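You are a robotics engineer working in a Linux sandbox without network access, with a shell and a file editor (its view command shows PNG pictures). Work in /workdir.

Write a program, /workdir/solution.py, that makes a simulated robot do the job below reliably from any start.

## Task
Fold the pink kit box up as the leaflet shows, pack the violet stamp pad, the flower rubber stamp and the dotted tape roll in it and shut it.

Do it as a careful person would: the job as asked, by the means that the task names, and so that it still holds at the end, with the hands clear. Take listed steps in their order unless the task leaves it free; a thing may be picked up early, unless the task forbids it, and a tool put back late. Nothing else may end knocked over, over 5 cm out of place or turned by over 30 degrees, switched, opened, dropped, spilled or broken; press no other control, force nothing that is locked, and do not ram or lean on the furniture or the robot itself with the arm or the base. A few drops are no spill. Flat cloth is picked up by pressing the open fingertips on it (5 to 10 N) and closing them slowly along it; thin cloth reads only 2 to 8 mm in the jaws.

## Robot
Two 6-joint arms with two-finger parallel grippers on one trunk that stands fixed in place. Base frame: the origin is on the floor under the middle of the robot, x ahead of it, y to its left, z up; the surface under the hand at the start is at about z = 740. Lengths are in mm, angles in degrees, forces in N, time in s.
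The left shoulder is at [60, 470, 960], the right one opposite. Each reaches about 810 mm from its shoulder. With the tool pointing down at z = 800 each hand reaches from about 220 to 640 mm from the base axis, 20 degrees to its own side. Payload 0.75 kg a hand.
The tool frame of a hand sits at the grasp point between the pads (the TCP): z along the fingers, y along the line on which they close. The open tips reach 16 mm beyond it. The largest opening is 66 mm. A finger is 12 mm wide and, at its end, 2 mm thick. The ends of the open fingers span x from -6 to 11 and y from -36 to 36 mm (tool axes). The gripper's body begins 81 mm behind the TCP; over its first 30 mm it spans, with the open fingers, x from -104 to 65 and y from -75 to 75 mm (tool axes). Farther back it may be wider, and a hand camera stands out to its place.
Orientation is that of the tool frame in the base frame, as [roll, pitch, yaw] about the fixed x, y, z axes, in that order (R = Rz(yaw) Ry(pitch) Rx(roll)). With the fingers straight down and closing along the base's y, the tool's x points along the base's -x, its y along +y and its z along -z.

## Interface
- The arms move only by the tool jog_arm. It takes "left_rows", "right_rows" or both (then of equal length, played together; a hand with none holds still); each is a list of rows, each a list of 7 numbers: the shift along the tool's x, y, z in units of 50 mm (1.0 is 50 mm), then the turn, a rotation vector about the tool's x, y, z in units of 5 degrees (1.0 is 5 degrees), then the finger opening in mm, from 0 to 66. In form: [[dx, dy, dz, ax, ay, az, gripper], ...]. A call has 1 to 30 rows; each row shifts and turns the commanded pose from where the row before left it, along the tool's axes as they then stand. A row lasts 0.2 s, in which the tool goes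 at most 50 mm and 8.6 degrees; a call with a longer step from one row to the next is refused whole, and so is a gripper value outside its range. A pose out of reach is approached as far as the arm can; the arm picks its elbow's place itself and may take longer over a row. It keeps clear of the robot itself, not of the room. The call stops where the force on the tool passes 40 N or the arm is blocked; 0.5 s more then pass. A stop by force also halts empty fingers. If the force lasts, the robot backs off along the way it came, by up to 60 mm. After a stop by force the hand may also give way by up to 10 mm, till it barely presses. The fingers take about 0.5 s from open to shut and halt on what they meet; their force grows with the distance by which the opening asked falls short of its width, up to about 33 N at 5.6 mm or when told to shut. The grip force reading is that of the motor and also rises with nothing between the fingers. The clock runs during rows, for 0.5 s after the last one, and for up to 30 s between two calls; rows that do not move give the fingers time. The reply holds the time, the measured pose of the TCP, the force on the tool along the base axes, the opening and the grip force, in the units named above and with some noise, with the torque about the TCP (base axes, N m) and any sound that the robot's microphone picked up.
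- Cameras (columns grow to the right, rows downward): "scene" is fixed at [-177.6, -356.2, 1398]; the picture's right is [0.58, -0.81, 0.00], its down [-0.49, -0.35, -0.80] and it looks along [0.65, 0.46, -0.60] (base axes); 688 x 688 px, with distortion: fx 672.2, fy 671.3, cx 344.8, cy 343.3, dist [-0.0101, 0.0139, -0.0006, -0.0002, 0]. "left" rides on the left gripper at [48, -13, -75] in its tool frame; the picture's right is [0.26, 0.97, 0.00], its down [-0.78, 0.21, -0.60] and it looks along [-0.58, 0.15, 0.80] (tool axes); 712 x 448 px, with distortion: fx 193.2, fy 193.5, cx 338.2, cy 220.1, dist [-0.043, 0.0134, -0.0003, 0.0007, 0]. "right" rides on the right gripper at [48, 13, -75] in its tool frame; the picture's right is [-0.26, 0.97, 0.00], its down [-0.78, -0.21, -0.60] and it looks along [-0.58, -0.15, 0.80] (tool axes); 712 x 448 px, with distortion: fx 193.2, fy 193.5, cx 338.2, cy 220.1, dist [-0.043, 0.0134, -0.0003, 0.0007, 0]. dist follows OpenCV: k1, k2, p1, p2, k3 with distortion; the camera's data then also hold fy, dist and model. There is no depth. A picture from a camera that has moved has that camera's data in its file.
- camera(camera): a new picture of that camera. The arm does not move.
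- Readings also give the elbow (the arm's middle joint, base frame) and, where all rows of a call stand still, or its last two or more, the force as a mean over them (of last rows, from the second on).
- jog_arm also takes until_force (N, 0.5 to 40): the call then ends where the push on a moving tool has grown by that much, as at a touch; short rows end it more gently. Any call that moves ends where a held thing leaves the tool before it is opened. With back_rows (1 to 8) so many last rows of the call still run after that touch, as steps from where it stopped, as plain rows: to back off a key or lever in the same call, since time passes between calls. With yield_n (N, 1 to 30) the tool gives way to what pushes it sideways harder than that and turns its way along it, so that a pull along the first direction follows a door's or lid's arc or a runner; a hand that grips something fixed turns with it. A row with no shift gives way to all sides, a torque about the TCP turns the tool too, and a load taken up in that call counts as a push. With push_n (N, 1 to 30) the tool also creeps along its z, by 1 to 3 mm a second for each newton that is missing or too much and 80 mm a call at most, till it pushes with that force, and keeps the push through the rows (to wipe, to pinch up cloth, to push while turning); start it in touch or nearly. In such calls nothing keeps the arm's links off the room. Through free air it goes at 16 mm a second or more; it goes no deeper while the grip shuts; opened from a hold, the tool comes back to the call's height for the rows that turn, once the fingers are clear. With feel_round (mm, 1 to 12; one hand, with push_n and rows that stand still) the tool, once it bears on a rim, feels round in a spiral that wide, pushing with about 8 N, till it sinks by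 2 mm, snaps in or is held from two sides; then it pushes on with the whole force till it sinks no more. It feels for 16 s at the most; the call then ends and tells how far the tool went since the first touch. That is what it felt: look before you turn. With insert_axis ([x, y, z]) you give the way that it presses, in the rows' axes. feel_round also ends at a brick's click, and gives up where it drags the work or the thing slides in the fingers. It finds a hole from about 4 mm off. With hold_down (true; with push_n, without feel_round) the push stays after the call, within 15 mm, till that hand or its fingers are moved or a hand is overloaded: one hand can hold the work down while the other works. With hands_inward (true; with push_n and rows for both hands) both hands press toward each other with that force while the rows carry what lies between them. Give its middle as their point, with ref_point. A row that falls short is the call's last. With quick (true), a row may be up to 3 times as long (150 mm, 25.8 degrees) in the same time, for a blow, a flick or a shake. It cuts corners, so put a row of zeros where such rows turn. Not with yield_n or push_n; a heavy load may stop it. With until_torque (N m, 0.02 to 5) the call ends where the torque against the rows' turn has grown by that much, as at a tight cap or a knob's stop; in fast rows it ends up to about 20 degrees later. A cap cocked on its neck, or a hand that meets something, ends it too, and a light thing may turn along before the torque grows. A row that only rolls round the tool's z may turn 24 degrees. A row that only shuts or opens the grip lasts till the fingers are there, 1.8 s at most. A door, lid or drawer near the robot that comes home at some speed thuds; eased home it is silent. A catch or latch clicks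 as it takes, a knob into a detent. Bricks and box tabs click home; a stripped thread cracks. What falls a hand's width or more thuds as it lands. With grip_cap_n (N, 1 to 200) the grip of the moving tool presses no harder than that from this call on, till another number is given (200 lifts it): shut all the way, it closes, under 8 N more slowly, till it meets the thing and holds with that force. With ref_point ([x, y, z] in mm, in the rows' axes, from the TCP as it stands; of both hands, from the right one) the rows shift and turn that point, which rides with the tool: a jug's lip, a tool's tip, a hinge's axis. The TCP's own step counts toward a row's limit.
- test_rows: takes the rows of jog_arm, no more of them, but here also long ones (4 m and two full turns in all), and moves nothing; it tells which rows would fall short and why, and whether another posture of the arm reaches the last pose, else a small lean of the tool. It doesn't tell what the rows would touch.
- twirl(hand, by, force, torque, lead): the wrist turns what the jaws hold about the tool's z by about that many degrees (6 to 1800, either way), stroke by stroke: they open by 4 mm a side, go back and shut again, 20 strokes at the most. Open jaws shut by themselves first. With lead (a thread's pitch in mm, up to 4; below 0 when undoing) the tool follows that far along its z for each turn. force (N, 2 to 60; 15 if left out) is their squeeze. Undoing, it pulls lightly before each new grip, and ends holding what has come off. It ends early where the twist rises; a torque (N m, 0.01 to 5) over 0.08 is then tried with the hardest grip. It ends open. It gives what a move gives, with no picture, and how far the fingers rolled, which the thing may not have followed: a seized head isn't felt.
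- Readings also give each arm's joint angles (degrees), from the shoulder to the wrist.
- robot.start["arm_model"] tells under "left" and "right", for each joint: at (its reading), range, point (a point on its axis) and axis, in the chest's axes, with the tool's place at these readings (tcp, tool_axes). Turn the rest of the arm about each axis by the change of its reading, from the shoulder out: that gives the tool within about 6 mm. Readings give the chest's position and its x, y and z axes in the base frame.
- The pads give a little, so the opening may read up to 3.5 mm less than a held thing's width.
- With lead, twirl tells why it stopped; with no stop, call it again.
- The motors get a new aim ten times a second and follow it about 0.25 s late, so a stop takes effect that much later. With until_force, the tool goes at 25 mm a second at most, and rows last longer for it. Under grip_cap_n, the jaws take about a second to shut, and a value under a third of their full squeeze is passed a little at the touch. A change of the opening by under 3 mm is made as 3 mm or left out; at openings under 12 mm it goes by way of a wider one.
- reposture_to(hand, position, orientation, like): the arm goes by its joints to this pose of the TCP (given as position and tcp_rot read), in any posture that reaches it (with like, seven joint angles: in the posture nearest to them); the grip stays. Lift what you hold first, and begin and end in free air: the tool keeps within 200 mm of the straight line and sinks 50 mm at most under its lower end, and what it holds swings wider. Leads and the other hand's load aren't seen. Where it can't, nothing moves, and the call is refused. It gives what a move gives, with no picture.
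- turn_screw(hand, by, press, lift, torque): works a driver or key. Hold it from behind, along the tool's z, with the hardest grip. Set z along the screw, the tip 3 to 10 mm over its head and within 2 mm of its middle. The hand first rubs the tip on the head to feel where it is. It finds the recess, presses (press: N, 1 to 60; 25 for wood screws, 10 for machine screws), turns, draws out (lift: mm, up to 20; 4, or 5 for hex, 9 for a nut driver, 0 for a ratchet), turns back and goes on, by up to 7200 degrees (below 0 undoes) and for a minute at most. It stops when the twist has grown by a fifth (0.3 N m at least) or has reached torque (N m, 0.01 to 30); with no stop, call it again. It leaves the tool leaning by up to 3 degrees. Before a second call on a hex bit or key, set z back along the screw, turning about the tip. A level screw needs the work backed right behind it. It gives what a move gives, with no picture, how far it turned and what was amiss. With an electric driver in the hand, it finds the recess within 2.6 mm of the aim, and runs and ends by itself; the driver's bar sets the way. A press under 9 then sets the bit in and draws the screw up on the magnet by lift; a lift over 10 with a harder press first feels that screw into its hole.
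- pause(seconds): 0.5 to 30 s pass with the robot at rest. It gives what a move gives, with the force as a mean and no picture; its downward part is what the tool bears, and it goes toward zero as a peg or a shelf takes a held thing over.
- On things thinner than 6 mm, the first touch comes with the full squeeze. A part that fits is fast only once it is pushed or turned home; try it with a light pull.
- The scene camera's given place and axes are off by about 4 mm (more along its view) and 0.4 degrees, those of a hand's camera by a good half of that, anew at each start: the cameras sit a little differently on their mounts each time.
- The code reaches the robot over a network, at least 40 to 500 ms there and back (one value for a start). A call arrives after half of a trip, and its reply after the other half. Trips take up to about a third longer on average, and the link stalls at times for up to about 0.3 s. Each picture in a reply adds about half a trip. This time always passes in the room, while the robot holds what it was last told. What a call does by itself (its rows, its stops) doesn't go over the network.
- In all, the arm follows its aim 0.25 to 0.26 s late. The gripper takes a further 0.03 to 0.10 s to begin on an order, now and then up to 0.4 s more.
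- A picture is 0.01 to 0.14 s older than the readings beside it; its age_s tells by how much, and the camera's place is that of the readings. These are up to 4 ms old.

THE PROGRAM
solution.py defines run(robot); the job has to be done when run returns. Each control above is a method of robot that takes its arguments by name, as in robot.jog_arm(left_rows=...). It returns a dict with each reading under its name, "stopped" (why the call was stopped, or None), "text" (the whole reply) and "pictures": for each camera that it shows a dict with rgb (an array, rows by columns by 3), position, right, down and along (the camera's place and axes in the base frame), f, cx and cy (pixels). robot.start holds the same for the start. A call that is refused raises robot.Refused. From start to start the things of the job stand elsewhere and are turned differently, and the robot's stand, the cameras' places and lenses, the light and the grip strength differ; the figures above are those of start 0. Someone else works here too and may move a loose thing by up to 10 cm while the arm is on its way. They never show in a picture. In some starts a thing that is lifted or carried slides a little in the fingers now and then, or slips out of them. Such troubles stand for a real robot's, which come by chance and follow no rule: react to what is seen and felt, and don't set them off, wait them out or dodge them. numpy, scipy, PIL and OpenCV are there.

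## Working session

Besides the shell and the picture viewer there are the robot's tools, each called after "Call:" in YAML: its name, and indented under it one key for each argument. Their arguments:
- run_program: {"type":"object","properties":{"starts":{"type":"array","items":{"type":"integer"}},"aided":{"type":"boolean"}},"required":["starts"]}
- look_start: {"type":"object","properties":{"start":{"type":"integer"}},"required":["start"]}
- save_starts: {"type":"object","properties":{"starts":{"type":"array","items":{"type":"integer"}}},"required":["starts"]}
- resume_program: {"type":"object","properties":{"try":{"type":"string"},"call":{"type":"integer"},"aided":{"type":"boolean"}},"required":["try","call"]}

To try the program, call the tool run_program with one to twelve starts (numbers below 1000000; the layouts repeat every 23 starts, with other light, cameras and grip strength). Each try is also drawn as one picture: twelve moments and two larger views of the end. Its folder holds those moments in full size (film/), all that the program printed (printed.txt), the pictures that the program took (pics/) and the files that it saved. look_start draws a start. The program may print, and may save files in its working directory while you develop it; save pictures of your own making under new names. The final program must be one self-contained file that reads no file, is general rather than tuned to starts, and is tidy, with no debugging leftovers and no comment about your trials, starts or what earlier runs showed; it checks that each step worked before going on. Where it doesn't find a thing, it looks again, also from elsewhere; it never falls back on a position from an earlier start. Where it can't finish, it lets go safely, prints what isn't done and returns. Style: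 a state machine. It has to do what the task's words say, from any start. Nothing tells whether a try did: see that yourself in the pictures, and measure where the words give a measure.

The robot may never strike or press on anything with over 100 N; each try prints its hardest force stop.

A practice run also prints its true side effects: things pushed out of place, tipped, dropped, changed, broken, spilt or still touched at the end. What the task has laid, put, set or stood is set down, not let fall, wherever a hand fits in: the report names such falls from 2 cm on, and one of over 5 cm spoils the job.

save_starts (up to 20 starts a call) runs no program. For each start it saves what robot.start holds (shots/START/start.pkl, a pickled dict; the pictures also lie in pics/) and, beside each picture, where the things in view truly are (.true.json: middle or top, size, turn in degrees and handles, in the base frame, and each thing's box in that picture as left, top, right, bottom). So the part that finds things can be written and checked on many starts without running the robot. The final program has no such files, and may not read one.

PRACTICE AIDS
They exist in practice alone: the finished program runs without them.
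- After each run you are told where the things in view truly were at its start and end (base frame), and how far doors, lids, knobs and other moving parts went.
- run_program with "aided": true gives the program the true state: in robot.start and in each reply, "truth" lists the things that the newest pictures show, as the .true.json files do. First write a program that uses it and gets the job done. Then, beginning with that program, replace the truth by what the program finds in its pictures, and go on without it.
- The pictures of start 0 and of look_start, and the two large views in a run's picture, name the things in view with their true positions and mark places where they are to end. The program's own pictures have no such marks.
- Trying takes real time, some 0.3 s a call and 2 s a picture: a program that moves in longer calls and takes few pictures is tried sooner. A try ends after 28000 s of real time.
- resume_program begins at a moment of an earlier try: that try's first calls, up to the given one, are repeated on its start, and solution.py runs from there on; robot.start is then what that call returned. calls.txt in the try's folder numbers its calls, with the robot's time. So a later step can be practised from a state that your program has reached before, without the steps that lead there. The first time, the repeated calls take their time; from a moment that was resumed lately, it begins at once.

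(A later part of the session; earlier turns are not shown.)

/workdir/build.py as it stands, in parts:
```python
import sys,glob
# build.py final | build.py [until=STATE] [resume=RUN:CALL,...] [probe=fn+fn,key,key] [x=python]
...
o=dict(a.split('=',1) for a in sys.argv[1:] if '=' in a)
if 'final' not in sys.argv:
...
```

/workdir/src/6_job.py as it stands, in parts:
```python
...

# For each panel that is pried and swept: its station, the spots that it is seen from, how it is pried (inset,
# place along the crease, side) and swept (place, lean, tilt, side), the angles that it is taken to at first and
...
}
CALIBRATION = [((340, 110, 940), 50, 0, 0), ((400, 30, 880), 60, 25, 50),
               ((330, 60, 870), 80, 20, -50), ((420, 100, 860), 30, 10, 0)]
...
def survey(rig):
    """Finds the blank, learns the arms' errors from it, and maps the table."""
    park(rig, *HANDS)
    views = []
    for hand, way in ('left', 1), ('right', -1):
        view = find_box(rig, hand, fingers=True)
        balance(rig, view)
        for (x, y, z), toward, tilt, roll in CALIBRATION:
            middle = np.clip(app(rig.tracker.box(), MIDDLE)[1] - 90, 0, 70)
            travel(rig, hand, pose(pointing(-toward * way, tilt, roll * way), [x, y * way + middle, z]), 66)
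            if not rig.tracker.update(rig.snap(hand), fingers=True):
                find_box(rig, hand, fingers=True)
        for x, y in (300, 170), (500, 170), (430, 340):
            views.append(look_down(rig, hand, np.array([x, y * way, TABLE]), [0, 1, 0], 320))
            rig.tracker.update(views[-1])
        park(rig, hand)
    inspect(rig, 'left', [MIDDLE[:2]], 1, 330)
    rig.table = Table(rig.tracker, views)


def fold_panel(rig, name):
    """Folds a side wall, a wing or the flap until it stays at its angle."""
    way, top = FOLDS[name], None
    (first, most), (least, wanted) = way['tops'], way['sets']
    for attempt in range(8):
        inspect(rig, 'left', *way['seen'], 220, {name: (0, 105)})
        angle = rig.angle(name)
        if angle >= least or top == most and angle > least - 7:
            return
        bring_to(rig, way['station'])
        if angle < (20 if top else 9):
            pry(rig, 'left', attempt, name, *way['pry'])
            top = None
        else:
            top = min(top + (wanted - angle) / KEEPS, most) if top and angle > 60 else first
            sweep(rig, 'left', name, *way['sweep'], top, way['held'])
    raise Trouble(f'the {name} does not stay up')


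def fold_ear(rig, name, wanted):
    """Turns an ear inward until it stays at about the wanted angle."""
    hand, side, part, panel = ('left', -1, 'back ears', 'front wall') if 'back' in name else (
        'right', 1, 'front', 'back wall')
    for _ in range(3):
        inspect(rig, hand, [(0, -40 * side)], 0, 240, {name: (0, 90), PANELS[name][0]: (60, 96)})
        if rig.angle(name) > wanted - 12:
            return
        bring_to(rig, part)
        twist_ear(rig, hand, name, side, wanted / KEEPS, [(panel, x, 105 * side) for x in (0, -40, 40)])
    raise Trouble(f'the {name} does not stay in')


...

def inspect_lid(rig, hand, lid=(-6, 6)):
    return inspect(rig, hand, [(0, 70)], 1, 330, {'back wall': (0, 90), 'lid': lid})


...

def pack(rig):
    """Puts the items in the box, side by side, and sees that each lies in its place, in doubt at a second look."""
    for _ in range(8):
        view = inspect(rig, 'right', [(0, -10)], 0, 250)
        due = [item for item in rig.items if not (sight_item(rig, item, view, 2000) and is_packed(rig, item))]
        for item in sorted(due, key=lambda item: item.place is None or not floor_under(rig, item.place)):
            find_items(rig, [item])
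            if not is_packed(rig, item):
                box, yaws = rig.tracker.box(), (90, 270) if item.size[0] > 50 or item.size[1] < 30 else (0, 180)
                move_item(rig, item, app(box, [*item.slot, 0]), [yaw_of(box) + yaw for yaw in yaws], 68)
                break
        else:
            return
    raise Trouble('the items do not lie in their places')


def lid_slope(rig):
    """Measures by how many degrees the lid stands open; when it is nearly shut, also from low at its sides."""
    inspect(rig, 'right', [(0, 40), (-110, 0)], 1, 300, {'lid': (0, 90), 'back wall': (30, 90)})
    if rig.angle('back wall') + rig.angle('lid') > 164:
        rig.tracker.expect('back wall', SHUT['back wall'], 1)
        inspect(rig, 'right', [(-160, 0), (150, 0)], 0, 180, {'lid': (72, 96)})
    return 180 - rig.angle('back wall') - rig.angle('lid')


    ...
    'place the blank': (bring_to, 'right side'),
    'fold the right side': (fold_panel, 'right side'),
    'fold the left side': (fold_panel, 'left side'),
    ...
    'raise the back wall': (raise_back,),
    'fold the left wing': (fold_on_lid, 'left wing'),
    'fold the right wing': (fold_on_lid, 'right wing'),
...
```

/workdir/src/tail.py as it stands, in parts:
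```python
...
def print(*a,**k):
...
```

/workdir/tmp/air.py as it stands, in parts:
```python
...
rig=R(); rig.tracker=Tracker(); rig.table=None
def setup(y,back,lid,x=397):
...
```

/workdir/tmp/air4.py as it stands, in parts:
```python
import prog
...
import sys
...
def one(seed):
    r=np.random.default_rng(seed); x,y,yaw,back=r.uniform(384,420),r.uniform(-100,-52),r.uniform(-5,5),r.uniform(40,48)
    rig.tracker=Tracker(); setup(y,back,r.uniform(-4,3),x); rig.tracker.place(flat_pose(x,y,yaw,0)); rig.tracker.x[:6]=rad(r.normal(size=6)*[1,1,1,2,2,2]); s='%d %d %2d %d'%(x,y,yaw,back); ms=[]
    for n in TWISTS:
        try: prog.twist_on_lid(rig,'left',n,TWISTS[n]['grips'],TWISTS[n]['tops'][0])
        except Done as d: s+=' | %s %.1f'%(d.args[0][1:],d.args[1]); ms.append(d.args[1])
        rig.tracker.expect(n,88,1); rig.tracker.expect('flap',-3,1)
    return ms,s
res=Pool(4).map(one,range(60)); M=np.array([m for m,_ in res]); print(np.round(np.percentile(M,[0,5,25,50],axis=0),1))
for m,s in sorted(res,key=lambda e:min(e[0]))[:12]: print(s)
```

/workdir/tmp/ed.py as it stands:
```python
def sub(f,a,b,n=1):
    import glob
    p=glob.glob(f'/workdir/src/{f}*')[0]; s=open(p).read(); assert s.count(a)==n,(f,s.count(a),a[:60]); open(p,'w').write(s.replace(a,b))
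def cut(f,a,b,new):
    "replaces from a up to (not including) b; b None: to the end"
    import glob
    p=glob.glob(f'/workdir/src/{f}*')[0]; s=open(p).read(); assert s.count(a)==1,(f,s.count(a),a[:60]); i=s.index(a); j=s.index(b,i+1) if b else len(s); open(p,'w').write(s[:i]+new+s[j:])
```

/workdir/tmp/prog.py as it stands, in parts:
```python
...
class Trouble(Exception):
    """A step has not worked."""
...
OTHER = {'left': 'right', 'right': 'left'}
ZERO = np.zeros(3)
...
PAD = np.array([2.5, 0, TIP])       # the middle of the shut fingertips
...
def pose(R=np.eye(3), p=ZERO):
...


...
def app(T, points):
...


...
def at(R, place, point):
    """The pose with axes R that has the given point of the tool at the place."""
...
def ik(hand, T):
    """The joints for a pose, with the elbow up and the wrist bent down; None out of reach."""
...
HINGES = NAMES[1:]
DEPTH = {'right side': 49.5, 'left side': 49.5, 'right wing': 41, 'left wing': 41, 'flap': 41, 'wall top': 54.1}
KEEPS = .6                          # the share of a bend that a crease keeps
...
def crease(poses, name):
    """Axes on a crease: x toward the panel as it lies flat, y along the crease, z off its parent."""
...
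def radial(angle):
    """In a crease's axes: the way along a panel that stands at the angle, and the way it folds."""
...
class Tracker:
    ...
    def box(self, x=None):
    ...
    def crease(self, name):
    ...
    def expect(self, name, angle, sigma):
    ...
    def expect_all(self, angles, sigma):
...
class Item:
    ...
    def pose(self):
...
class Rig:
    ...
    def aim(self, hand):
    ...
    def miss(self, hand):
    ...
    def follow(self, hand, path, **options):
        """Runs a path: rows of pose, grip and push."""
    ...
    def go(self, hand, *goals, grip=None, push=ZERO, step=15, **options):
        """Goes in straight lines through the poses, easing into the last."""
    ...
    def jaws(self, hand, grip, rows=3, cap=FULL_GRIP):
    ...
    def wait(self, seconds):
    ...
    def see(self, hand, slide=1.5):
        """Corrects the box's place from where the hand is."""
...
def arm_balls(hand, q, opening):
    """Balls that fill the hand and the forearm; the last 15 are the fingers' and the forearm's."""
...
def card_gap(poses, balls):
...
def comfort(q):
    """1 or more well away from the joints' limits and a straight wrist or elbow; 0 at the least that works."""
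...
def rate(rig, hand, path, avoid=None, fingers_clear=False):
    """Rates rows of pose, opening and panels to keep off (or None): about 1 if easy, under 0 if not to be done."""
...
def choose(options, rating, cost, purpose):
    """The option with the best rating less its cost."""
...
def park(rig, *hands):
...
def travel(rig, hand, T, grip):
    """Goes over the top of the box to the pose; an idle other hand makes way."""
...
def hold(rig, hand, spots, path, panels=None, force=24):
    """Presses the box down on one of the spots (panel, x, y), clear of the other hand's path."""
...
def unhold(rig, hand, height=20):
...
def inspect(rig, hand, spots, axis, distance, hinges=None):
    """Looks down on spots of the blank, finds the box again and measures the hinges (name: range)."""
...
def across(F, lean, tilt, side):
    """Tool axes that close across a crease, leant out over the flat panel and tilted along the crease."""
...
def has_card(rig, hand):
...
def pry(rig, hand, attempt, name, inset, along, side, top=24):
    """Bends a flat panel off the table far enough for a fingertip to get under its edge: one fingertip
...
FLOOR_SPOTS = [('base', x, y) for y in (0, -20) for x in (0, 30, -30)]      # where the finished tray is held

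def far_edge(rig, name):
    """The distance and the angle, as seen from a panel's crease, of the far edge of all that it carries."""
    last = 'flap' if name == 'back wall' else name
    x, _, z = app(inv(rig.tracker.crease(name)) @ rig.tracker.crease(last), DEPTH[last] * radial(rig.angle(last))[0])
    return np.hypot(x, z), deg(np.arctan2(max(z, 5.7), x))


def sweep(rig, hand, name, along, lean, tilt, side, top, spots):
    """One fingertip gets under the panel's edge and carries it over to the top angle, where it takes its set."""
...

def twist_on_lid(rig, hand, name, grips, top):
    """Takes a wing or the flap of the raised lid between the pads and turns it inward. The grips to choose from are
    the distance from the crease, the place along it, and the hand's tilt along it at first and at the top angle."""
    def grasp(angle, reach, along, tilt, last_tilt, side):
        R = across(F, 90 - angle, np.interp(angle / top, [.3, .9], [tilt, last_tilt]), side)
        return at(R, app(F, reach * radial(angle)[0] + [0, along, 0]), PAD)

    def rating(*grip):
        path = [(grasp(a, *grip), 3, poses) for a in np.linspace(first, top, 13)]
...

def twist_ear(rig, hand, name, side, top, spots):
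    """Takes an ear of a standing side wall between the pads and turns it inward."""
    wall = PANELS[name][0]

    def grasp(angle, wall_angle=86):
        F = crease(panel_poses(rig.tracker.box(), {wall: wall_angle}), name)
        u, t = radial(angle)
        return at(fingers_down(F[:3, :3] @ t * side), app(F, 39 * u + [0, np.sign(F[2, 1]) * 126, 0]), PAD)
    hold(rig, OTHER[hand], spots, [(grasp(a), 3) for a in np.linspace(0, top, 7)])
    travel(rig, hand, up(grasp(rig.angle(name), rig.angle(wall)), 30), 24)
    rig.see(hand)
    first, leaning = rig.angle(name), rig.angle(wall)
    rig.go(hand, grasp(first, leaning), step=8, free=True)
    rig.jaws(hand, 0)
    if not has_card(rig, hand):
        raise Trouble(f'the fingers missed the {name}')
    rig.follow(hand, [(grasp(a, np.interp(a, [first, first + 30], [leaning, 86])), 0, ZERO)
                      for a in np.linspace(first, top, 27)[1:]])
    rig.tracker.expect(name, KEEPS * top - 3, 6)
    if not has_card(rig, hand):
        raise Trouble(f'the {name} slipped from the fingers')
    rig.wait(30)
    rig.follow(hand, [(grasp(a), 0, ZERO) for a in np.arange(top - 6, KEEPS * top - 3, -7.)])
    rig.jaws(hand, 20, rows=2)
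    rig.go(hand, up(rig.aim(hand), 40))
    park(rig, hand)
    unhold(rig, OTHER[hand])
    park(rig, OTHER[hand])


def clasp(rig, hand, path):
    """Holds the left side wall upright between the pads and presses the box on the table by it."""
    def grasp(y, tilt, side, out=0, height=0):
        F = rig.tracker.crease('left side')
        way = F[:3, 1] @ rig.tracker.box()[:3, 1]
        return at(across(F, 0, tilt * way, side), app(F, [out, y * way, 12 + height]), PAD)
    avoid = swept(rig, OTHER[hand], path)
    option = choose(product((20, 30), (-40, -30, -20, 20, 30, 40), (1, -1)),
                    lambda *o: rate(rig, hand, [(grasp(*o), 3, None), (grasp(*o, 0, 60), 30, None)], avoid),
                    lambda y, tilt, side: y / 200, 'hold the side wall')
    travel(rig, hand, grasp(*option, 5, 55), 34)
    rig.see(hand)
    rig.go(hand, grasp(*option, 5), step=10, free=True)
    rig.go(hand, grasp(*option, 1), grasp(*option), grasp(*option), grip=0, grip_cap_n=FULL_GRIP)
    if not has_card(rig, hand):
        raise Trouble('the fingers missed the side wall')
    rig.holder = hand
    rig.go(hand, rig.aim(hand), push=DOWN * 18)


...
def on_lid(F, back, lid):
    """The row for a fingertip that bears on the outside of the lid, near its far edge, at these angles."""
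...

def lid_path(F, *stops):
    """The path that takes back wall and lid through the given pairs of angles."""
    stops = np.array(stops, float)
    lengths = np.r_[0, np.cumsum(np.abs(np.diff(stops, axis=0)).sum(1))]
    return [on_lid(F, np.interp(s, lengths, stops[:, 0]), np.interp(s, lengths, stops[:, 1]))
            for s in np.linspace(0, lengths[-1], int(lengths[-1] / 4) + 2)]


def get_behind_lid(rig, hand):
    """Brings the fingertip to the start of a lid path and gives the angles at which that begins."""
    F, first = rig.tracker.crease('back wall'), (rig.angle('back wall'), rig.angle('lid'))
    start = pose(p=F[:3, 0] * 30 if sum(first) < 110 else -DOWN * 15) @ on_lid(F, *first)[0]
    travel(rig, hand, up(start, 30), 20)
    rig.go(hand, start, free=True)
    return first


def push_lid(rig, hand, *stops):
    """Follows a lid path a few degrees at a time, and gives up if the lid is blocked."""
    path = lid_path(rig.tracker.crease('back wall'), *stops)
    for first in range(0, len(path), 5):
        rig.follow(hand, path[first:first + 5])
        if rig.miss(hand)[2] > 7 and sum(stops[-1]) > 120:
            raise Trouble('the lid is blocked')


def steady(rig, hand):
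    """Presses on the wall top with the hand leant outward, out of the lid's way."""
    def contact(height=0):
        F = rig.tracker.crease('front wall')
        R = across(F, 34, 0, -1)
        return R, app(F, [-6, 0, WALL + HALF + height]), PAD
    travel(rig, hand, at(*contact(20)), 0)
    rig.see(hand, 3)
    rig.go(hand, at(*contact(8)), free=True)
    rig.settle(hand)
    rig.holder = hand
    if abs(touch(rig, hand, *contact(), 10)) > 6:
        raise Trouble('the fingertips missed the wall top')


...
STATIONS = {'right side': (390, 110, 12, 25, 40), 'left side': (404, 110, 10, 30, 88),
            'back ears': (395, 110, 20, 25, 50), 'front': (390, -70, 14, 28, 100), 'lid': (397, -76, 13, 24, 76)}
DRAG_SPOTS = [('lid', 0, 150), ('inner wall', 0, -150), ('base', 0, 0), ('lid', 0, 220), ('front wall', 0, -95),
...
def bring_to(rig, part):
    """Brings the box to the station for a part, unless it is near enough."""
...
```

```bash
cd /workdir/tmp; cat > e.py <<'E'
from ed import *
cut('6_',"# For each panel that is pried","CALIBRATION",'''# For each side wall: the spots that it is seen from, how it is pried (inset, place along the crease, side) and swept
# (place, lean, tilt, side), the angles that it is taken to at first and at most, its least and wanted set, and where
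# the box is held.
SIDES = {
    'right side': dict(seen=[(0, 0), (125, 0)], pry=(11, 45, 1), sweep=(45, 5, 10, -1), tops=(140, 143), sets=(81, 84),
                       held=[('base', x, y) for x in (-30, 0) for y in (-50, -25)]),
    'left side': dict(seen=[(0, 0), (-125, 0)], pry=(11, -45, -1), sweep=(-45, 10, 0, -1), tops=(134, 141),
                      sets=(77, 81), held=[('base', x, y) for x in (30, 0) for y in (-50, -25)]),
}
# For the wings and the flap: the spot that each is seen from, its grips, and its angles and sets as above.
LID_PARTS = {
    'left wing': dict(seen=(-70, 150), grips=list(product([-221], (-90, -98, -82), (-68, -76))),
                      tops=(151, 159), sets=(85, 91)),
    'right wing': dict(seen=(70, 150), grips=list(product([221], (90, 98, 82), (68, 76))),
                       tops=(151, 159), sets=(85, 91)),
    'flap': dict(seen=(0, 170), grips=list(product((-25, -15, -5), (10, -5), (45, 50, 55))),
                 tops=(118, 128), sets=(62, 73)),
}
''')
cut('6_','def fold_panel','def fold_ear','''def fold_side(rig, name):
    """Folds a side wall up until it stays at its angle."""
    way, top = SIDES[name], None
    (first, most), (least, wanted) = way['tops'], way['sets']
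    for attempt in range(8):
        inspect(rig, 'left', way['seen'], 0, 220, {name: (0, 105)})
        angle = rig.angle(name)
        if angle >= least or top == most and angle > least - 7:
            return
        bring_to(rig, name)
        if angle < (20 if top else 9):
            pry(rig, 'left', attempt, name, *way['pry'])
            top = None
        else:
            top = min(top + (wanted - angle) / KEEPS, most) if top and angle > 60 else first
            sweep(rig, 'left', name, *way['sweep'], top, way['held'])
    raise Trouble(f'the {name} does not stay up')


''')
cut('6_','def inspect_lid','def pack(','''def inspect_lid(rig):
    inspect(rig, 'left', [(0, 70)], 1, 330, {'back wall': (0, 90), 'lid': (-6, 6)})


def raise_back(rig):
    """Stands the back wall up with the lid on it. The flap is eased off the table so that a fingertip gets under."""
    missed = False
    for attempt in range(8):
        inspect_lid(rig)
        if rig.angle('back wall') > 33:
            return
        flat = rig.angle('back wall') + .7 * rig.angle('lid') < 5
        if flat:
            rig.tracker.expect_all({'back wall': 0, 'lid': 0}, .01)
            inspect(rig, 'left', [(0, 165), (0, 280)], 1, 220, {'flap': (0, 60)})
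            bring_to(rig, 'lid')
        if flat and rig.angle('flap') < (20 if missed else 9):
            pry(rig, 'left', attempt, 'flap', 18, 0, 1)
            missed = False
        else:
            sweep(rig, 'left', 'back wall', 0, 35, 0, 1, 100, FLOOR_SPOTS)
            missed = True
    raise Trouble('the back wall does not stay up')


def fold_lid_part(rig, name):
    """Folds a wing or the flap of the raised lid in until it stays at its angle."""
    way, top = LID_PARTS[name], None
    (first, most), (least, wanted) = way['tops'], way['sets']
    for _ in range(5):
        inspect_lid(rig)
        inspect(rig, 'left', [way['seen'], (0, 70)], 1, 330, {name: (-10, 105)})
        angle = rig.angle(name)
        if angle >= least or top == most and angle > least - 7:
            return
        top = min(top + (wanted - angle) / KEEPS, most) if top and angle > 50 else first
        twist_lid_part(rig, 'left', name, way['grips'], top)
    raise Trouble(f'the {name} does not stay in')


''')
sub('6_','(fold_panel,','(fold_side,',2)
sub('6_','(fold_on_lid,','(fold_lid_part,',3)
sub('6_',"{'lid': (0, 90), 'back wall': (30, 90)}","{'lid': (0, 90), 'back wall': (24, 90)}")
cut('4_','def twist_on_lid','def twist_ear','')
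sub('4_','def clasp(','''def twist_lid_part(rig, hand, name, grips, top):
    """Takes a wing or the flap of the raised lid between the pads and turns it inward. The grips to choose from
    are the place along the crease, and the hand's tilt along it at first and at the top angle."""
    def grasp(angle, along, tilt, last_tilt, side):
        R = across(F, 90 - angle, np.interp(angle / top, [.3, .9], [tilt, last_tilt]), side)
        return at(R, app(F, 30.5 * radial(angle)[0] + [0, along, 0]), PAD)

    def rating(*grip):
        path = [(grasp(a, *grip), 3, poses) for a in np.linspace(first, top, 13)]
        return rate(rig, hand, path + [(grasp(a, *grip) @ clear, 30, None) for a in (first, KEEPS * top)])
    F, first, poses, clear = rig.tracker.crease(name), rig.angle(name), rig.tracker.poses(), pose(p=[0, 0, -40])
    grip = choose([(*grip, side) for grip in grips for side in (1, -1)], rating,
                  lambda *grip: grips.index(grip[:3]) / 50, 'take the ' + name)
    hold(rig, OTHER[hand], FLOOR_SPOTS, [(grasp(a, *grip), 30) for a in np.linspace(first, top, 7)])
    travel(rig, hand, grasp(first, *grip) @ clear, 30)
    rig.see(hand)
    F, first = rig.tracker.crease(name), rig.angle(name)
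    rig.go(hand, grasp(first, *grip), step=8, free=True)
    rig.jaws(hand, 0)
    if not has_card(rig, hand):
        raise Trouble(f'the fingers missed the {name}')
    rig.follow(hand, [(grasp(a, *grip), 0, ZERO) for a in np.linspace(first, top, 30)[1:]])
    rig.tracker.expect(name, KEEPS * top, 6)
    rig.wait(30)
    rig.follow(hand, [(grasp(a, *grip), 0, ZERO) for a in np.arange(top - 6, KEEPS * top - 3, -7.)])
    rig.jaws(hand, 24, rows=2)
    rig.go(hand, rig.aim(hand) @ clear)
    withdraw(rig, hand)


def clasp(''')
sub('4_','''    park(rig, hand)
    unhold(rig, OTHER[hand])
    park(rig, OTHER[hand])
''','''    withdraw(rig, hand)
''',2)
sub('4_','def far_edge(','''def withdraw(rig, hand):
    """Takes the working hand away, and then the one that holds the box."""
    park(rig, hand)
    unhold(rig, OTHER[hand])
    park(rig, OTHER[hand])


def far_edge(''')
cut('4_','def lid_path','def get_behind_lid','')
cut('4_','def push_lid','def steady','''def push_lid(rig, hand, *stops):
    """Takes back wall and lid through the pairs of angles, a few degrees at a time; gives up if the lid is blocked."""
    F, stops = rig.tracker.crease('back wall'), np.array(stops, float)
    lengths = np.r_[0, np.cumsum(np.abs(np.diff(stops, axis=0)).sum(1))]
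    path = [on_lid(F, np.interp(s, lengths, stops[:, 0]), np.interp(s, lengths, stops[:, 1]))
            for s in np.linspace(0, lengths[-1], int(lengths[-1] / 4) + 2)]
    for first in range(0, len(path), 5):
        rig.follow(hand, path[first:first + 5])
        if rig.miss(hand)[2] > 7:
            raise Trouble('the lid is blocked')


''')
sub('4_','Brings the fingertip to the start of a lid path and gives the angles at which that begins.','Brings the fingertip near the outside of the lid, and gives the angles at which back wall and lid stand.')
sub('1_',"'right wing': 41, 'left wing': 41, ","")
E
python3 e.py; cd ..; python3 build.py >/dev/null; cd tmp; sed -i 's/TWISTS/LID_PARTS/g; s/twist_on_lid/twist_lid_part/; s/d.args\[0\]\[1:\]/d.args[0]/' air4.py; python3 air4.py; grep -n "inspect_lid\|lid_path\|fold_panel\|FOLDS" ../src/*.py
```

```text
[[ 0.6  0.3 -0.6]
 [ 0.8  0.6  0. ]
 [ 1.   0.7  0. ]
 [ 1.1  0.9  0. ]]
410 -99  4 45 | (-221, -98, -76, 1) 0.8 | (221, 90, 76, 1) 0.9 | (-5, 10, 50, 1) -0.6
403 -83 -1 42 | (-221, -90, -76, 1) 1.1 | (221, 82, 76, 1) 1.1 | (-5, 10, 45, 1) 0.0
413 -82  2 46 | (-221, -90, -76, 1) 0.8 | (221, 82, 76, 1) 1.1 | (-5, 10, 45, 1) 0.0
394 -77 -3 44 | (-221, -90, -76, 1) 1.1 | (221, 90, 76, 1) 0.8 | (-5, 10, 45, 1) 0.0
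401 -88 -4 45 | (-221, -90, -76, 1) 1.0 | (221, 90, 76, 1) 0.9 | (-5, 10, 45, 1) 0.0
399 -72  4 42 | (-221, -98, -76, 1) 1.1 | (221, 90, 76, 1) 0.6 | (-5, 10, 45, 1) 0.0
390 -80  3 43 | (-221, -98, -76, 1) 0.9 | (221, 90, 76, 1) 0.8 | (-5, 10, 45, 1) 0.0
401 -88  2 45 | (-221, -90, -76, 1) 0.7 | (221, 90, 76, 1) 0.9 | (-5, 10, 45, 1) 0.0
413 -58 -2 41 | (-221, -90, -76, 1) 1.1 | (221, 90, 68, 1) 0.6 | (-5, 10, 45, 1) 0.0
415 -86  1 46 | (-221, -90, -76, 1) 0.8 | (221, 82, 76, 1) 1.1 | (-5, 10, 45, 1) 0.0
389 -99 -2 42 | (-221, -90, -76, 1) 1.1 | (221, 98, 76, -1) 0.6 | (-5, 10, 45, 1) 0.0
406 -72  0 40 | (-221, -90, -76, 1) 1.1 | (221, 98, 76, -1) 0.8 | (-5, 10, 45, 1) 0.0
../src/6_job.py:111:def inspect_lid(rig):
../src/6_job.py:119:        inspect_lid(rig)
../src/6_job.py:141:        inspect_lid(rig)
```

```bash
cd /workdir/tmp; cat > e.py <<'E'
from ed import *
sub('4_',"""    F, first, poses, clear = rig.tracker.crease(name), rig.angle(name), rig.tracker.poses(), pose(p=[0, 0, -40])
""","""    F, first, clear = rig.tracker.crease(name), rig.angle(name), pose(p=[0, 0, -40])
    poses = {panel: T for panel, T in rig.tracker.poses().items() if panel != 'flap'}       # the flap may give way
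""")
sub('6_',"product((-25, -15, -5), (10, -5), (45, 50, 55))","product((-5, -20), (10, -5), (45, 50, 55, 60))")
sub('5_',"'lid': (397, -76, 13, 24, 76)","'lid': (397, -73, 13, 24, 76)")
E
python3 e.py; cd ..; python3 build.py >/dev/null; cd tmp; sed -i 's/range(60)/range(200)/; s/r.uniform(-100,-52)/r.uniform(-105,-49)/; s/r.uniform(40,48)/r.uniform(38,48)/' air4.py; echo "print(Counter(s.split('|')[k].split(')')[0] for _,s in res for k in (1,2,3)))" >> air4.py;  python3 air4.py
```

```text
[[ 0.4  0.3 -0.5]
 [ 0.7  0.6  0. ]
 [ 1.   0.7  0. ]
 [ 1.1  0.9  0. ]]
416 -100 -2 44 | (-221, -90, -76, 1) 0.9 | (221, 90, 76, 1) 1.1 | (-5, 10, 60, 1) -0.5
397 -91  3 46 | (-221, -90, -76, 1) 0.5 | (221, 90, 76, 1) 0.9 | (-5, 10, 60, 1) -0.5
384 -98  1 47 | (-221, -90, -76, 1) 0.4 | (221, 90, 76, 1) 1.1 | (-5, 10, 60, 1) -0.5
403 -100  4 44 | (-221, -98, -76, 1) 0.7 | (221, 90, 76, 1) 0.6 | (-5, 10, 60, 1) -0.5
410 -104  4 45 | (-221, -98, -76, 1) 0.8 | (221, 90, 76, 1) 0.9 | (-5, 10, 60, 1) -0.5
393 -102  3 46 | (-221, -98, -76, 1) 0.7 | (221, 90, 76, 1) 0.8 | (-5, 10, 60, 1) -0.5
416 -96  4 46 | (-221, -90, -76, 1) 0.4 | (221, 90, 76, 1) 1.1 | (-5, 10, 60, 1) -0.5
404 -75  3 45 | (-221, -98, -76, 1) 1.1 | (221, 90, 76, 1) 1.0 | (-5, 10, 45, 1) 0.0
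405 -100 -1 41 | (-221, -90, -68, 1) 1.1 | (221, 98, 76, -1) 0.7 | (-5, 10, 45, 1) 0.0
417 -84  2 43 | (-221, -98, -68, 1) 1.1 | (221, 90, 76, 1) 0.9 | (-5, 10, 45, 1) 0.0
402 -74 -3 41 | (-221, -90, -68, 1) 1.1 | (221, 90, 68, 1) 0.7 | (-5, 10, 45, 1) 0.0
399 -72 -3 38 | (-221, -90, -68, 1) 1.1 | (221, 90, 68, 1) 0.7 | (-5, 10, 45, 1) 0.0
Counter({' (-5, 10, 45, 1': 175, ' (221, 90, 76, 1': 101, ' (-221, -90, -68, 1': 88, ' (-221, -90, -76, 1': 65, ' (221, 98, 76, -1': 48, ' (221, 90, 68, 1': 34, ' (-221, -98, -68, 1': 26, ' (-221, -98, -76, 1': 21, ' (-5, 10, 45, -1': 16, ' (221, 98, 68, -1': 15, ' (-5, 10, 60, 1': 7, ' (-20, 10, 45, -1': 2, ' (221, 90, 76, -1': 2})
```

```bash
cd /workdir/tmp; cat > air3.py <<'E'
from air import *
setup(-100,45,-1,405); rig.tracker.expect_all({'left wing':90,'right wing':88,'flap':0},1)
poses=rig.tracker.poses(); F=rig.tracker.crease('flap'); wing={'left wing':poses['left wing'],'lid':poses['lid']}
for side in 1,-1:
  for along in -55,-40,-25,-15,-5,5,15,25:
    s=''
    for tilt in 40,45,50,55,60,65:
      g=[];c=[]
      for a in 90,100,110,118:
        T=at(across(F,90-a,tilt,side),app(F,30.5*radial(a)[0]+[0,along,0]),PAD); q=ik('left',T)
        if q is None: c.append(-9); g.append((0,0)); continue
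        b=arm_balls('left',q,3); g.append((card_gap(wing,b[:-15]),card_gap(wing,b[-15:]))); c.append(comfort(q))
      s+='  %4.1f %3d %3d'%(min(c),*np.min(g,0))
    print('  %3d'%along,s)
E
python3 air3.py
```

```text
  -55   -9.0   0   0  -0.7  17  31   0.1  13  29   0.7  11  27   1.1   8  24   1.5   0  21
  -40   -9.0   0   0  -0.3   3  31   0.4  -1  29   0.9  -3  27   1.3  -4  24   1.6  -4  21
  -25   -1.2   3  34  -0.0  -5  31   0.6 -14  29   1.0 -13  27   1.4 -13  24   1.7 -12  21
  -15   -0.8   2  34   0.1  -3  31   0.7  -5  29   1.1 -10  24   1.5 -12  17   1.8  -9  12
   -5   -0.5   7  34   0.3   2  30   0.8  -4  23   1.2  -6  16   1.6  -2   9   1.8  -3   3
    5   -0.3   8  26   0.4   3  22   0.9   1  16   1.3   3   9   1.6   4   2   1.8   1  -4
   15   -0.1  10  17   0.5   9  13   1.0  10   8   1.4  11   4   1.7   9   0   1.8   9  -5
   25    0.1  16   9   0.6  17   4   1.1  18   0   1.4  16  -4   1.8  17  -8   1.9  19 -10
  -55   -9.0   0   0  -0.4  -6  30   0.3 -12  27   0.8 -16  24   1.2 -15  21   1.6 -16  17
  -40   -1.6   9  32  -0.1   1  30   0.5  -2  27   1.0  -7  24   1.4 -12  21   1.7 -11  17
  -25   -0.7  16  32   0.1  12  30   0.7   3  27   1.1  -5  24   1.5 -12  21   1.7  -8  17
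  -15   -0.5  15  32   0.3   6  30   0.8  -2  26   1.2 -10  19   1.6 -12  14   1.8  -9   9
   -5   -0.2  10  30   0.4   2  25   0.9  -4  18   1.3  -6  11   1.7  -2   5   1.8  -3   0
    5   -0.1   8  20   0.5   3  16   1.0   1  11   1.4   3   4   1.7   4  -1   1.8   1  -8
   15    0.1  10  11   0.7   9   6   1.1  10   2   1.5  11   0   1.8   9  -3   1.8   9  -7
   25    0.2  16   3   0.8  17  -1   1.2  18  -6   1.5  16  -9   1.8  17 -11   1.9  19 -13
```

```bash
cd /workdir/tmp; cat > e.py <<'E'
from ed import *
sub('6_',"product((-5, -20), (10, -5), (45, 50, 55, 60))","product([13], (10, -5), (45, 50, 55, 60))")
sub('4_',"""        return rate(rig, hand, path + [(grasp(a, *grip) @ clear, 30, None) for a in (first, KEEPS * top)])
""","""        return min(rate(rig, hand, path + [(grasp(a, *grip) @ clear, 30, None) for a in (first, KEEPS * top)]), .4)
""")
E
python3 e.py; cd ..; python3 build.py >/dev/null; cd tmp; python3 air4.py | (head -8; tail -1); cd ..; python3 build.py "x=PLAYP=[('twist_lid_part','back wall,lid,flap,wing')]"
```

```text
[[0.4 0.3 0.4]
 [0.4 0.4 0.4]
 [0.4 0.4 0.4]
 [0.4 0.4 0.4]]
387 -91  3 43 | (-221, -90, -76, 1) 0.4 | (221, 90, 76, 1) 0.3 | (13, 10, 45, 1) 0.4
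418 -54  1 38 | (-221, -90, -68, 1) 0.4 | (221, 90, 68, -1) 0.4 | (13, 10, 45, 1) 0.4
389 -72  3 40 | (-221, -90, -68, 1) 0.4 | (221, 90, 76, 1) 0.4 | (13, 10, 45, 1) 0.4
405 -63  2 40 | (-221, -90, -68, 1) 0.4 | (221, 90, 76, 1) 0.4 | (13, 10, 45, 1) 0.4
2156 lines
```

Call:
run_program:
  starts: [40,41,42,44,45,54,55,56,58,60]
  aided: true

```text
start 40: the program ran to its end; ended at 2090 s after 808 calls; force stops 0; side effects: none; picture: runs/076_start40/film.png
truly, at the start (base frame, mm): pink kit box middle [394.0, 25.0, 741.0], turned 6.0 degrees; violet stamp pad middle [366.0, -375.0, 748.0], turned -32.0 degrees; pink kit box inside top [394.0, 27.0, 743.0], turned 6.0 degrees; flower rubber stamp middle [513.0, -232.0, 749.0], turned 23.0 degrees; dotted tape roll middle [354.0, -202.0, 749.0], turned -28.0 degrees; pink kit box left side middle [279.0, 12.0, 741.0], turned to 0.0 degrees (shut 90.0, open 0.0); pink kit box front wall middle [405.0, -71.0, 741.0], turned to -0.0 degrees (shut 90.0, open 0.0); pink kit box left front ear middle [290.0, -85.0, 741.0], turned to -0.0 degrees (shut 90.0, open 0.0); pink kit box back wall middle [383.0, 121.0, 741.0], turned to -0.0 degrees (shut 90.0, open 0.0); pink kit box wall top middle [408.0, -98.0, 741.0], turned to -0.0 degrees (shut 90.0, open 0.0); pink kit box left back ear middle [268.0, 107.0, 741.0], turned to 0.0 degrees (shut 90.0, open 0.0); pink kit box inner wall middle [411.0, -126.0, 741.0], turned to -0.0 degrees (shut 90.0, open 0.0); pink kit box right side middle [510.0, 38.0, 741.0], turned to 0.0 degrees (shut 90.0, open 0.0); pink kit box right front ear middle [520.0, -59.0, 741.0], turned to -0.0 degrees (shut 90.0, open 0.0); pink kit box right back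 ear middle [499.0, 133.0, 741.0], turned to 0.0 degrees (shut 90.0, open 0.0); pink kit box lid middle [373.0, 211.0, 741.0], turned to -0.0 degrees (shut 90.0, open 0.0)
truly, at the end (base frame, mm): pink kit box middle [385.0, -107.0, 741.0], turned 0.0 degrees; violet stamp pad middle [384.0, -102.0, 751.0], turned -89.0 degrees; pink kit box inside top [385.0, -106.0, 743.0], turned 0.0 degrees; flower rubber stamp middle [332.0, -106.0, 752.0], turned 0.0 degrees; red swatch pad middle [295.0, 530.0, 752.0], turned -90.0 degrees; spine bar middle [351.0, 530.0, 751.0], turned -90.0 degrees; purple swatch pad middle [419.0, 530.0, 752.0], turned -90.0 degrees; slatted paper rest middle [410.0, 530.0, 744.0], turned -90.0 degrees; pink kit box wall top middle [384.0, -176.0, 791.0], turned to 80.5 degrees (shut 90.0, open 0.0); pink kit box left front ear middle [322.0, -175.0, 766.0], turned to 89.6 degrees (shut 90.0, open 0.0); pink kit box front wall middle [384.0, -179.0, 766.0], turned to 89.5 degrees (shut 90.0, open 0.0); pink kit box inner wall middle [384.0, -172.0, 768.0], turned to 98.5 degrees (shut 90.0, open 0.0); pink kit box lid flap middle [384.0, -167.0, 764.0], turned to 84.5 degrees (shut 90.0, open 0.0); orange swatch pad middle [497.0, 530.0, 752.0], turned -90.0 degrees; pink kit box left side middle [293.0, -107.0, 766.0], turned to 89.8 degrees (shut 90.0, open 0.0); pink kit box left lid wing middle [298.0, -102.0, 769.0], turned to 88.8 degrees (shut 90.0, open 0.0)
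truly, parts that move: pink kit box left side turns from 90 (shut) to 0 (open) degrees: 0 at the start, 0 to 136.9 on the way, 89.8 at the end; pink kit box front wall turns from 90 (shut) to 0 (open) degrees: -0 at the start, -0.1 to 90.5 on the way, 89.5 at the end; pink kit box left front ear turns from 90 (shut) to 0 (open) degrees: -0 at the start, -5 to 146.3 on the way, 89.6 at the end; pink kit box back wall turns from 90 (shut) to 0 (open) degrees: -0 at the start, -0.8 to 90.5 on the way, 87.6 at the end; pink kit box wall top turns from 90 (shut) to 0 (open) degrees: -0 at the start, -0.1 to 98.4 on the way, 80.5 at the end; pink kit box left back ear turns from 90 (shut) to 0 (open) degrees: 0 at the start, -5 to 146.8 on the way, 89.4 at the end; pink kit box inner wall turns from 90 (shut) to 0 (open) degrees: -0 at the start, -0 to 108.4 on the way, 98.5 at the end; pink kit box right side turns from 90 (shut) to 0 (open) degrees: 0 at the start, 0 to 138.6 on the way, 89.8 at the end
The box is folded, packed and shut.

start 41: the program ran to its end; ended at 2134 s after 784 calls; force stops 0; side effects: none; picture: runs/076_start41/film.png
truly, at the start (base frame, mm): pink kit box middle [484.0, 82.0, 741.0], turned -4.0 degrees; violet stamp pad middle [595.0, -175.0, 748.0], turned 33.0 degrees; pink kit box inside top [484.0, 83.0, 743.0], turned -4.0 degrees; flower rubber stamp middle [465.0, -238.0, 749.0], turned 149.0 degrees; dotted tape roll middle [504.0, -157.0, 749.0], turned 160.0 degrees; pink kit box left side middle [368.0, 90.0, 741.0], turned to 0.0 degrees (shut 90.0, open 0.0); pink kit box left back ear middle [375.0, 185.0, 741.0], turned to 0.0 degrees (shut 90.0, open 0.0); pink kit box left front ear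 middle [361.0, -7.0, 741.0], turned to -0.0 degrees (shut 90.0, open 0.0); pink kit box back wall middle [491.0, 178.0, 741.0], turned to -0.0 degrees (shut 90.0, open 0.0); pink kit box front wall middle [477.0, -14.0, 741.0], turned to -0.0 degrees (shut 90.0, open 0.0); pink kit box inner wall middle [473.0, -69.0, 741.0], turned to -0.0 degrees (shut 90.0, open 0.0); pink kit box wall top middle [475.0, -42.0, 741.0], turned to -0.0 degrees (shut 90.0, open 0.0); pink kit box left lid wing middle [392.0, 279.0, 741.0], turned to 0.0 degrees (shut 90.0, open 0.0); pink kit box lid middle [497.0, 269.0, 741.0], turned to -0.0 degrees (shut 90.0, open 0.0); pink kit box right side middle [600.0, 73.0, 741.0], turned to 0.0 degrees (shut 90.0, open 0.0); pink kit box right back ear middle [606.0, 169.0, 741.0], turned to 0.0 degrees (shut 90.0, open 0.0)
truly, at the end (base frame, mm): pink kit box middle [400.0, -97.0, 741.0], turned -2.0 degrees; pink kit box inside top [400.0, -95.0, 743.0], turned -2.0 degrees; flower rubber stamp middle [349.0, -95.0, 752.0], turned 88.0 degrees; pink kit box wall top middle [397.0, -165.0, 791.0], turned to 80.5 degrees (shut 90.0, open 0.0); poster letter h middle [265.0, -629.0, 752.0], turned -90.0 degrees; pink kit box left front ear middle [335.0, -162.0, 766.0], turned to 89.6 degrees (shut 90.0, open 0.0); spacing quad middle [343.0, -629.0, 749.0], turned -90.0 degrees; pink kit box front wall middle [397.0, -168.0, 766.0], turned to 89.5 degrees (shut 90.0, open 0.0); pink kit box inner wall middle [397.0, -161.0, 768.0], turned to 98.6 degrees (shut 90.0, open 0.0); red swatch pad middle [395.0, 630.0, 752.0], turned -90.0 degrees; pink kit box lid flap middle [398.0, -157.0, 764.0], turned to 84.5 degrees (shut 90.0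, open 0.0); spine bar middle [451.0, 630.0, 751.0], turned -90.0 degrees; pink kit box left side middle [309.0, -93.0, 766.0], turned to 89.8 degrees (shut 90.0, open 0.0); pink kit box left lid wing middle [313.0, -88.0, 769.0], turned to 88.6 degrees (shut 90.0, open 0.0); pink kit box lid middle [401.0, -90.0, 787.0], turned to 95.2 degrees (shut 90.0, open 0.0); poster letter n middle [421.0, -695.0, 752.0], turned -90.0 degrees
truly, parts that move: pink kit box left side turns from 90 (shut) to 0 (open) degrees: 0 at the start, 0 to 135.7 on the way, 89.8 at the end; pink kit box left back ear turns from 90 (shut) to 0 (open) degrees: 0 at the start, -2.6 to 146.5 on the way, 89.4 at the end; pink kit box left front ear turns from 90 (shut) to 0 (open) degrees: -0 at the start, -2.6 to 146.1 on the way, 89.6 at the end; pink kit box back wall turns from 90 (shut) to 0 (open) degrees: -0 at the start, -0.8 to 90.5 on the way, 87.6 at the end; pink kit box front wall turns from 90 (shut) to 0 (open) degrees: -0 at the start, -0.1 to 90.9 on the way, 89.5 at the end; pink kit box inner wall turns from 90 (shut) to 0 (open) degrees: -0 at the start, -0.1 to 109.2 on the way, 98.6 at the end; pink kit box wall top turns from 90 (shut) to 0 (open) degrees: -0 at the start, -0.1 to 98.6 on the way, 80.5 at the end; pink kit box left lid wing turns from 90 (shut) to 0 (open) degrees: 0 at the start, 0 to 148.6 on the way, 88.6 at the end
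The box is folded, packed and shut.

start 42: the program ran to its end; ended at 1923 s after 818 calls; force stops 0; side effects: none; picture: runs/076_start42/film.png
truly, at the start (base frame, mm): pink kit box middle [478.0, -14.0, 741.0], turned -12.0 degrees; violet stamp pad middle [521.0, -291.0, 748.0], turned -50.0 degrees; pink kit box inside top [479.0, -13.0, 743.0], turned -12.0 degrees; flower rubber stamp middle [330.0, -351.0, 749.0], turned 14.0 degrees; dotted tape roll middle [325.0, -252.0, 749.0], turned -59.0 degrees; pink kit box left side middle [365.0, 9.0, 741.0], turned to 0.0 degrees (shut 90.0, open 0.0); pink kit box left back ear middle [384.0, 102.0, 741.0], turned to 0.0 degrees (shut 90.0, open 0.0); pink kit box left front ear middle [345.0, -87.0, 741.0], turned to -0.0 degrees (shut 90.0, open 0.0); pink kit box inner wall middle [448.0, -163.0, 741.0], turned to -0.0 degrees (shut 90.0, open 0.0); pink kit box back wall middle [498.0, 80.0, 741.0], turned to -0.0 degrees (shut 90.0, open 0.0); pink kit box wall top middle [454.0, -136.0, 741.0], turned to -0.0 degrees (shut 90.0, open 0.0); pink kit box left lid wing middle [413.0, 193.0, 741.0], turned to 0.0 degrees (shut 90.0, open 0.0); pink kit box front wall middle [459.0, -109.0, 741.0], turned to -0.0 degrees (shut 90.0, open 0.0); pink kit box lid middle [516.0, 169.0, 741.0], turned to -0.0 degrees (shut 90.0, open 0.0); pink kit box right side middle [592.0, -38.0, 741.0], turned to 0.0 degrees (shut 90.0, open 0.0); pink kit box right back ear middle [611.0, 56.0, 741.0], turned to 0.0 degrees (shut 90.0, open 0.0)
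truly, at the end (base frame, mm): pink kit box middle [387.0, -90.0, 741.0], turned 1.0 degrees; violet stamp pad middle [385.0, -92.0, 751.0], turned -89.0 degrees; pink kit box inside top [387.0, -89.0, 743.0], turned 1.0 degrees; flower rubber stamp middle [330.0, -91.0, 752.0], turned 0.0 degrees; dotted tape roll middle [442.0, -87.0, 752.0], turned -58.0 degrees; red swatch pad middle [295.0, 530.0, 752.0], turned -90.0 degrees; spine bar middle [351.0, 530.0, 751.0], turned -90.0 degrees; purple swatch pad middle [419.0, 530.0, 752.0], turned -90.0 degrees; slatted paper rest middle [410.0, 530.0, 744.0], turned -90.0 degrees; pink kit box wall top middle [388.0, -159.0, 791.0], turned to 80.2 degrees (shut 90.0, open 0.0); pink kit box left front ear middle [326.0, -159.0, 766.0], turned to 89.6 degrees (shut 90.0, open 0.0); orange swatch pad middle [497.0, 530.0, 752.0], turned -90.0 degrees; pink kit box front wall middle [388.0, -162.0, 766.0], turned to 89.5 degrees (shut 90.0, open 0.0); pink kit box inner wall middle [388.0, -155.0, 768.0], turned to 98.9 degrees (shut 90.0, open 0.0); pink kit box lid flap middle [388.0, -150.0, 764.0], turned to 84.5 degrees (shut 90.0, open 0.0); pink kit box left side middle [295.0, -91.0, 766.0], turned to 89.7 degrees (shut 90.0, open 0.0)
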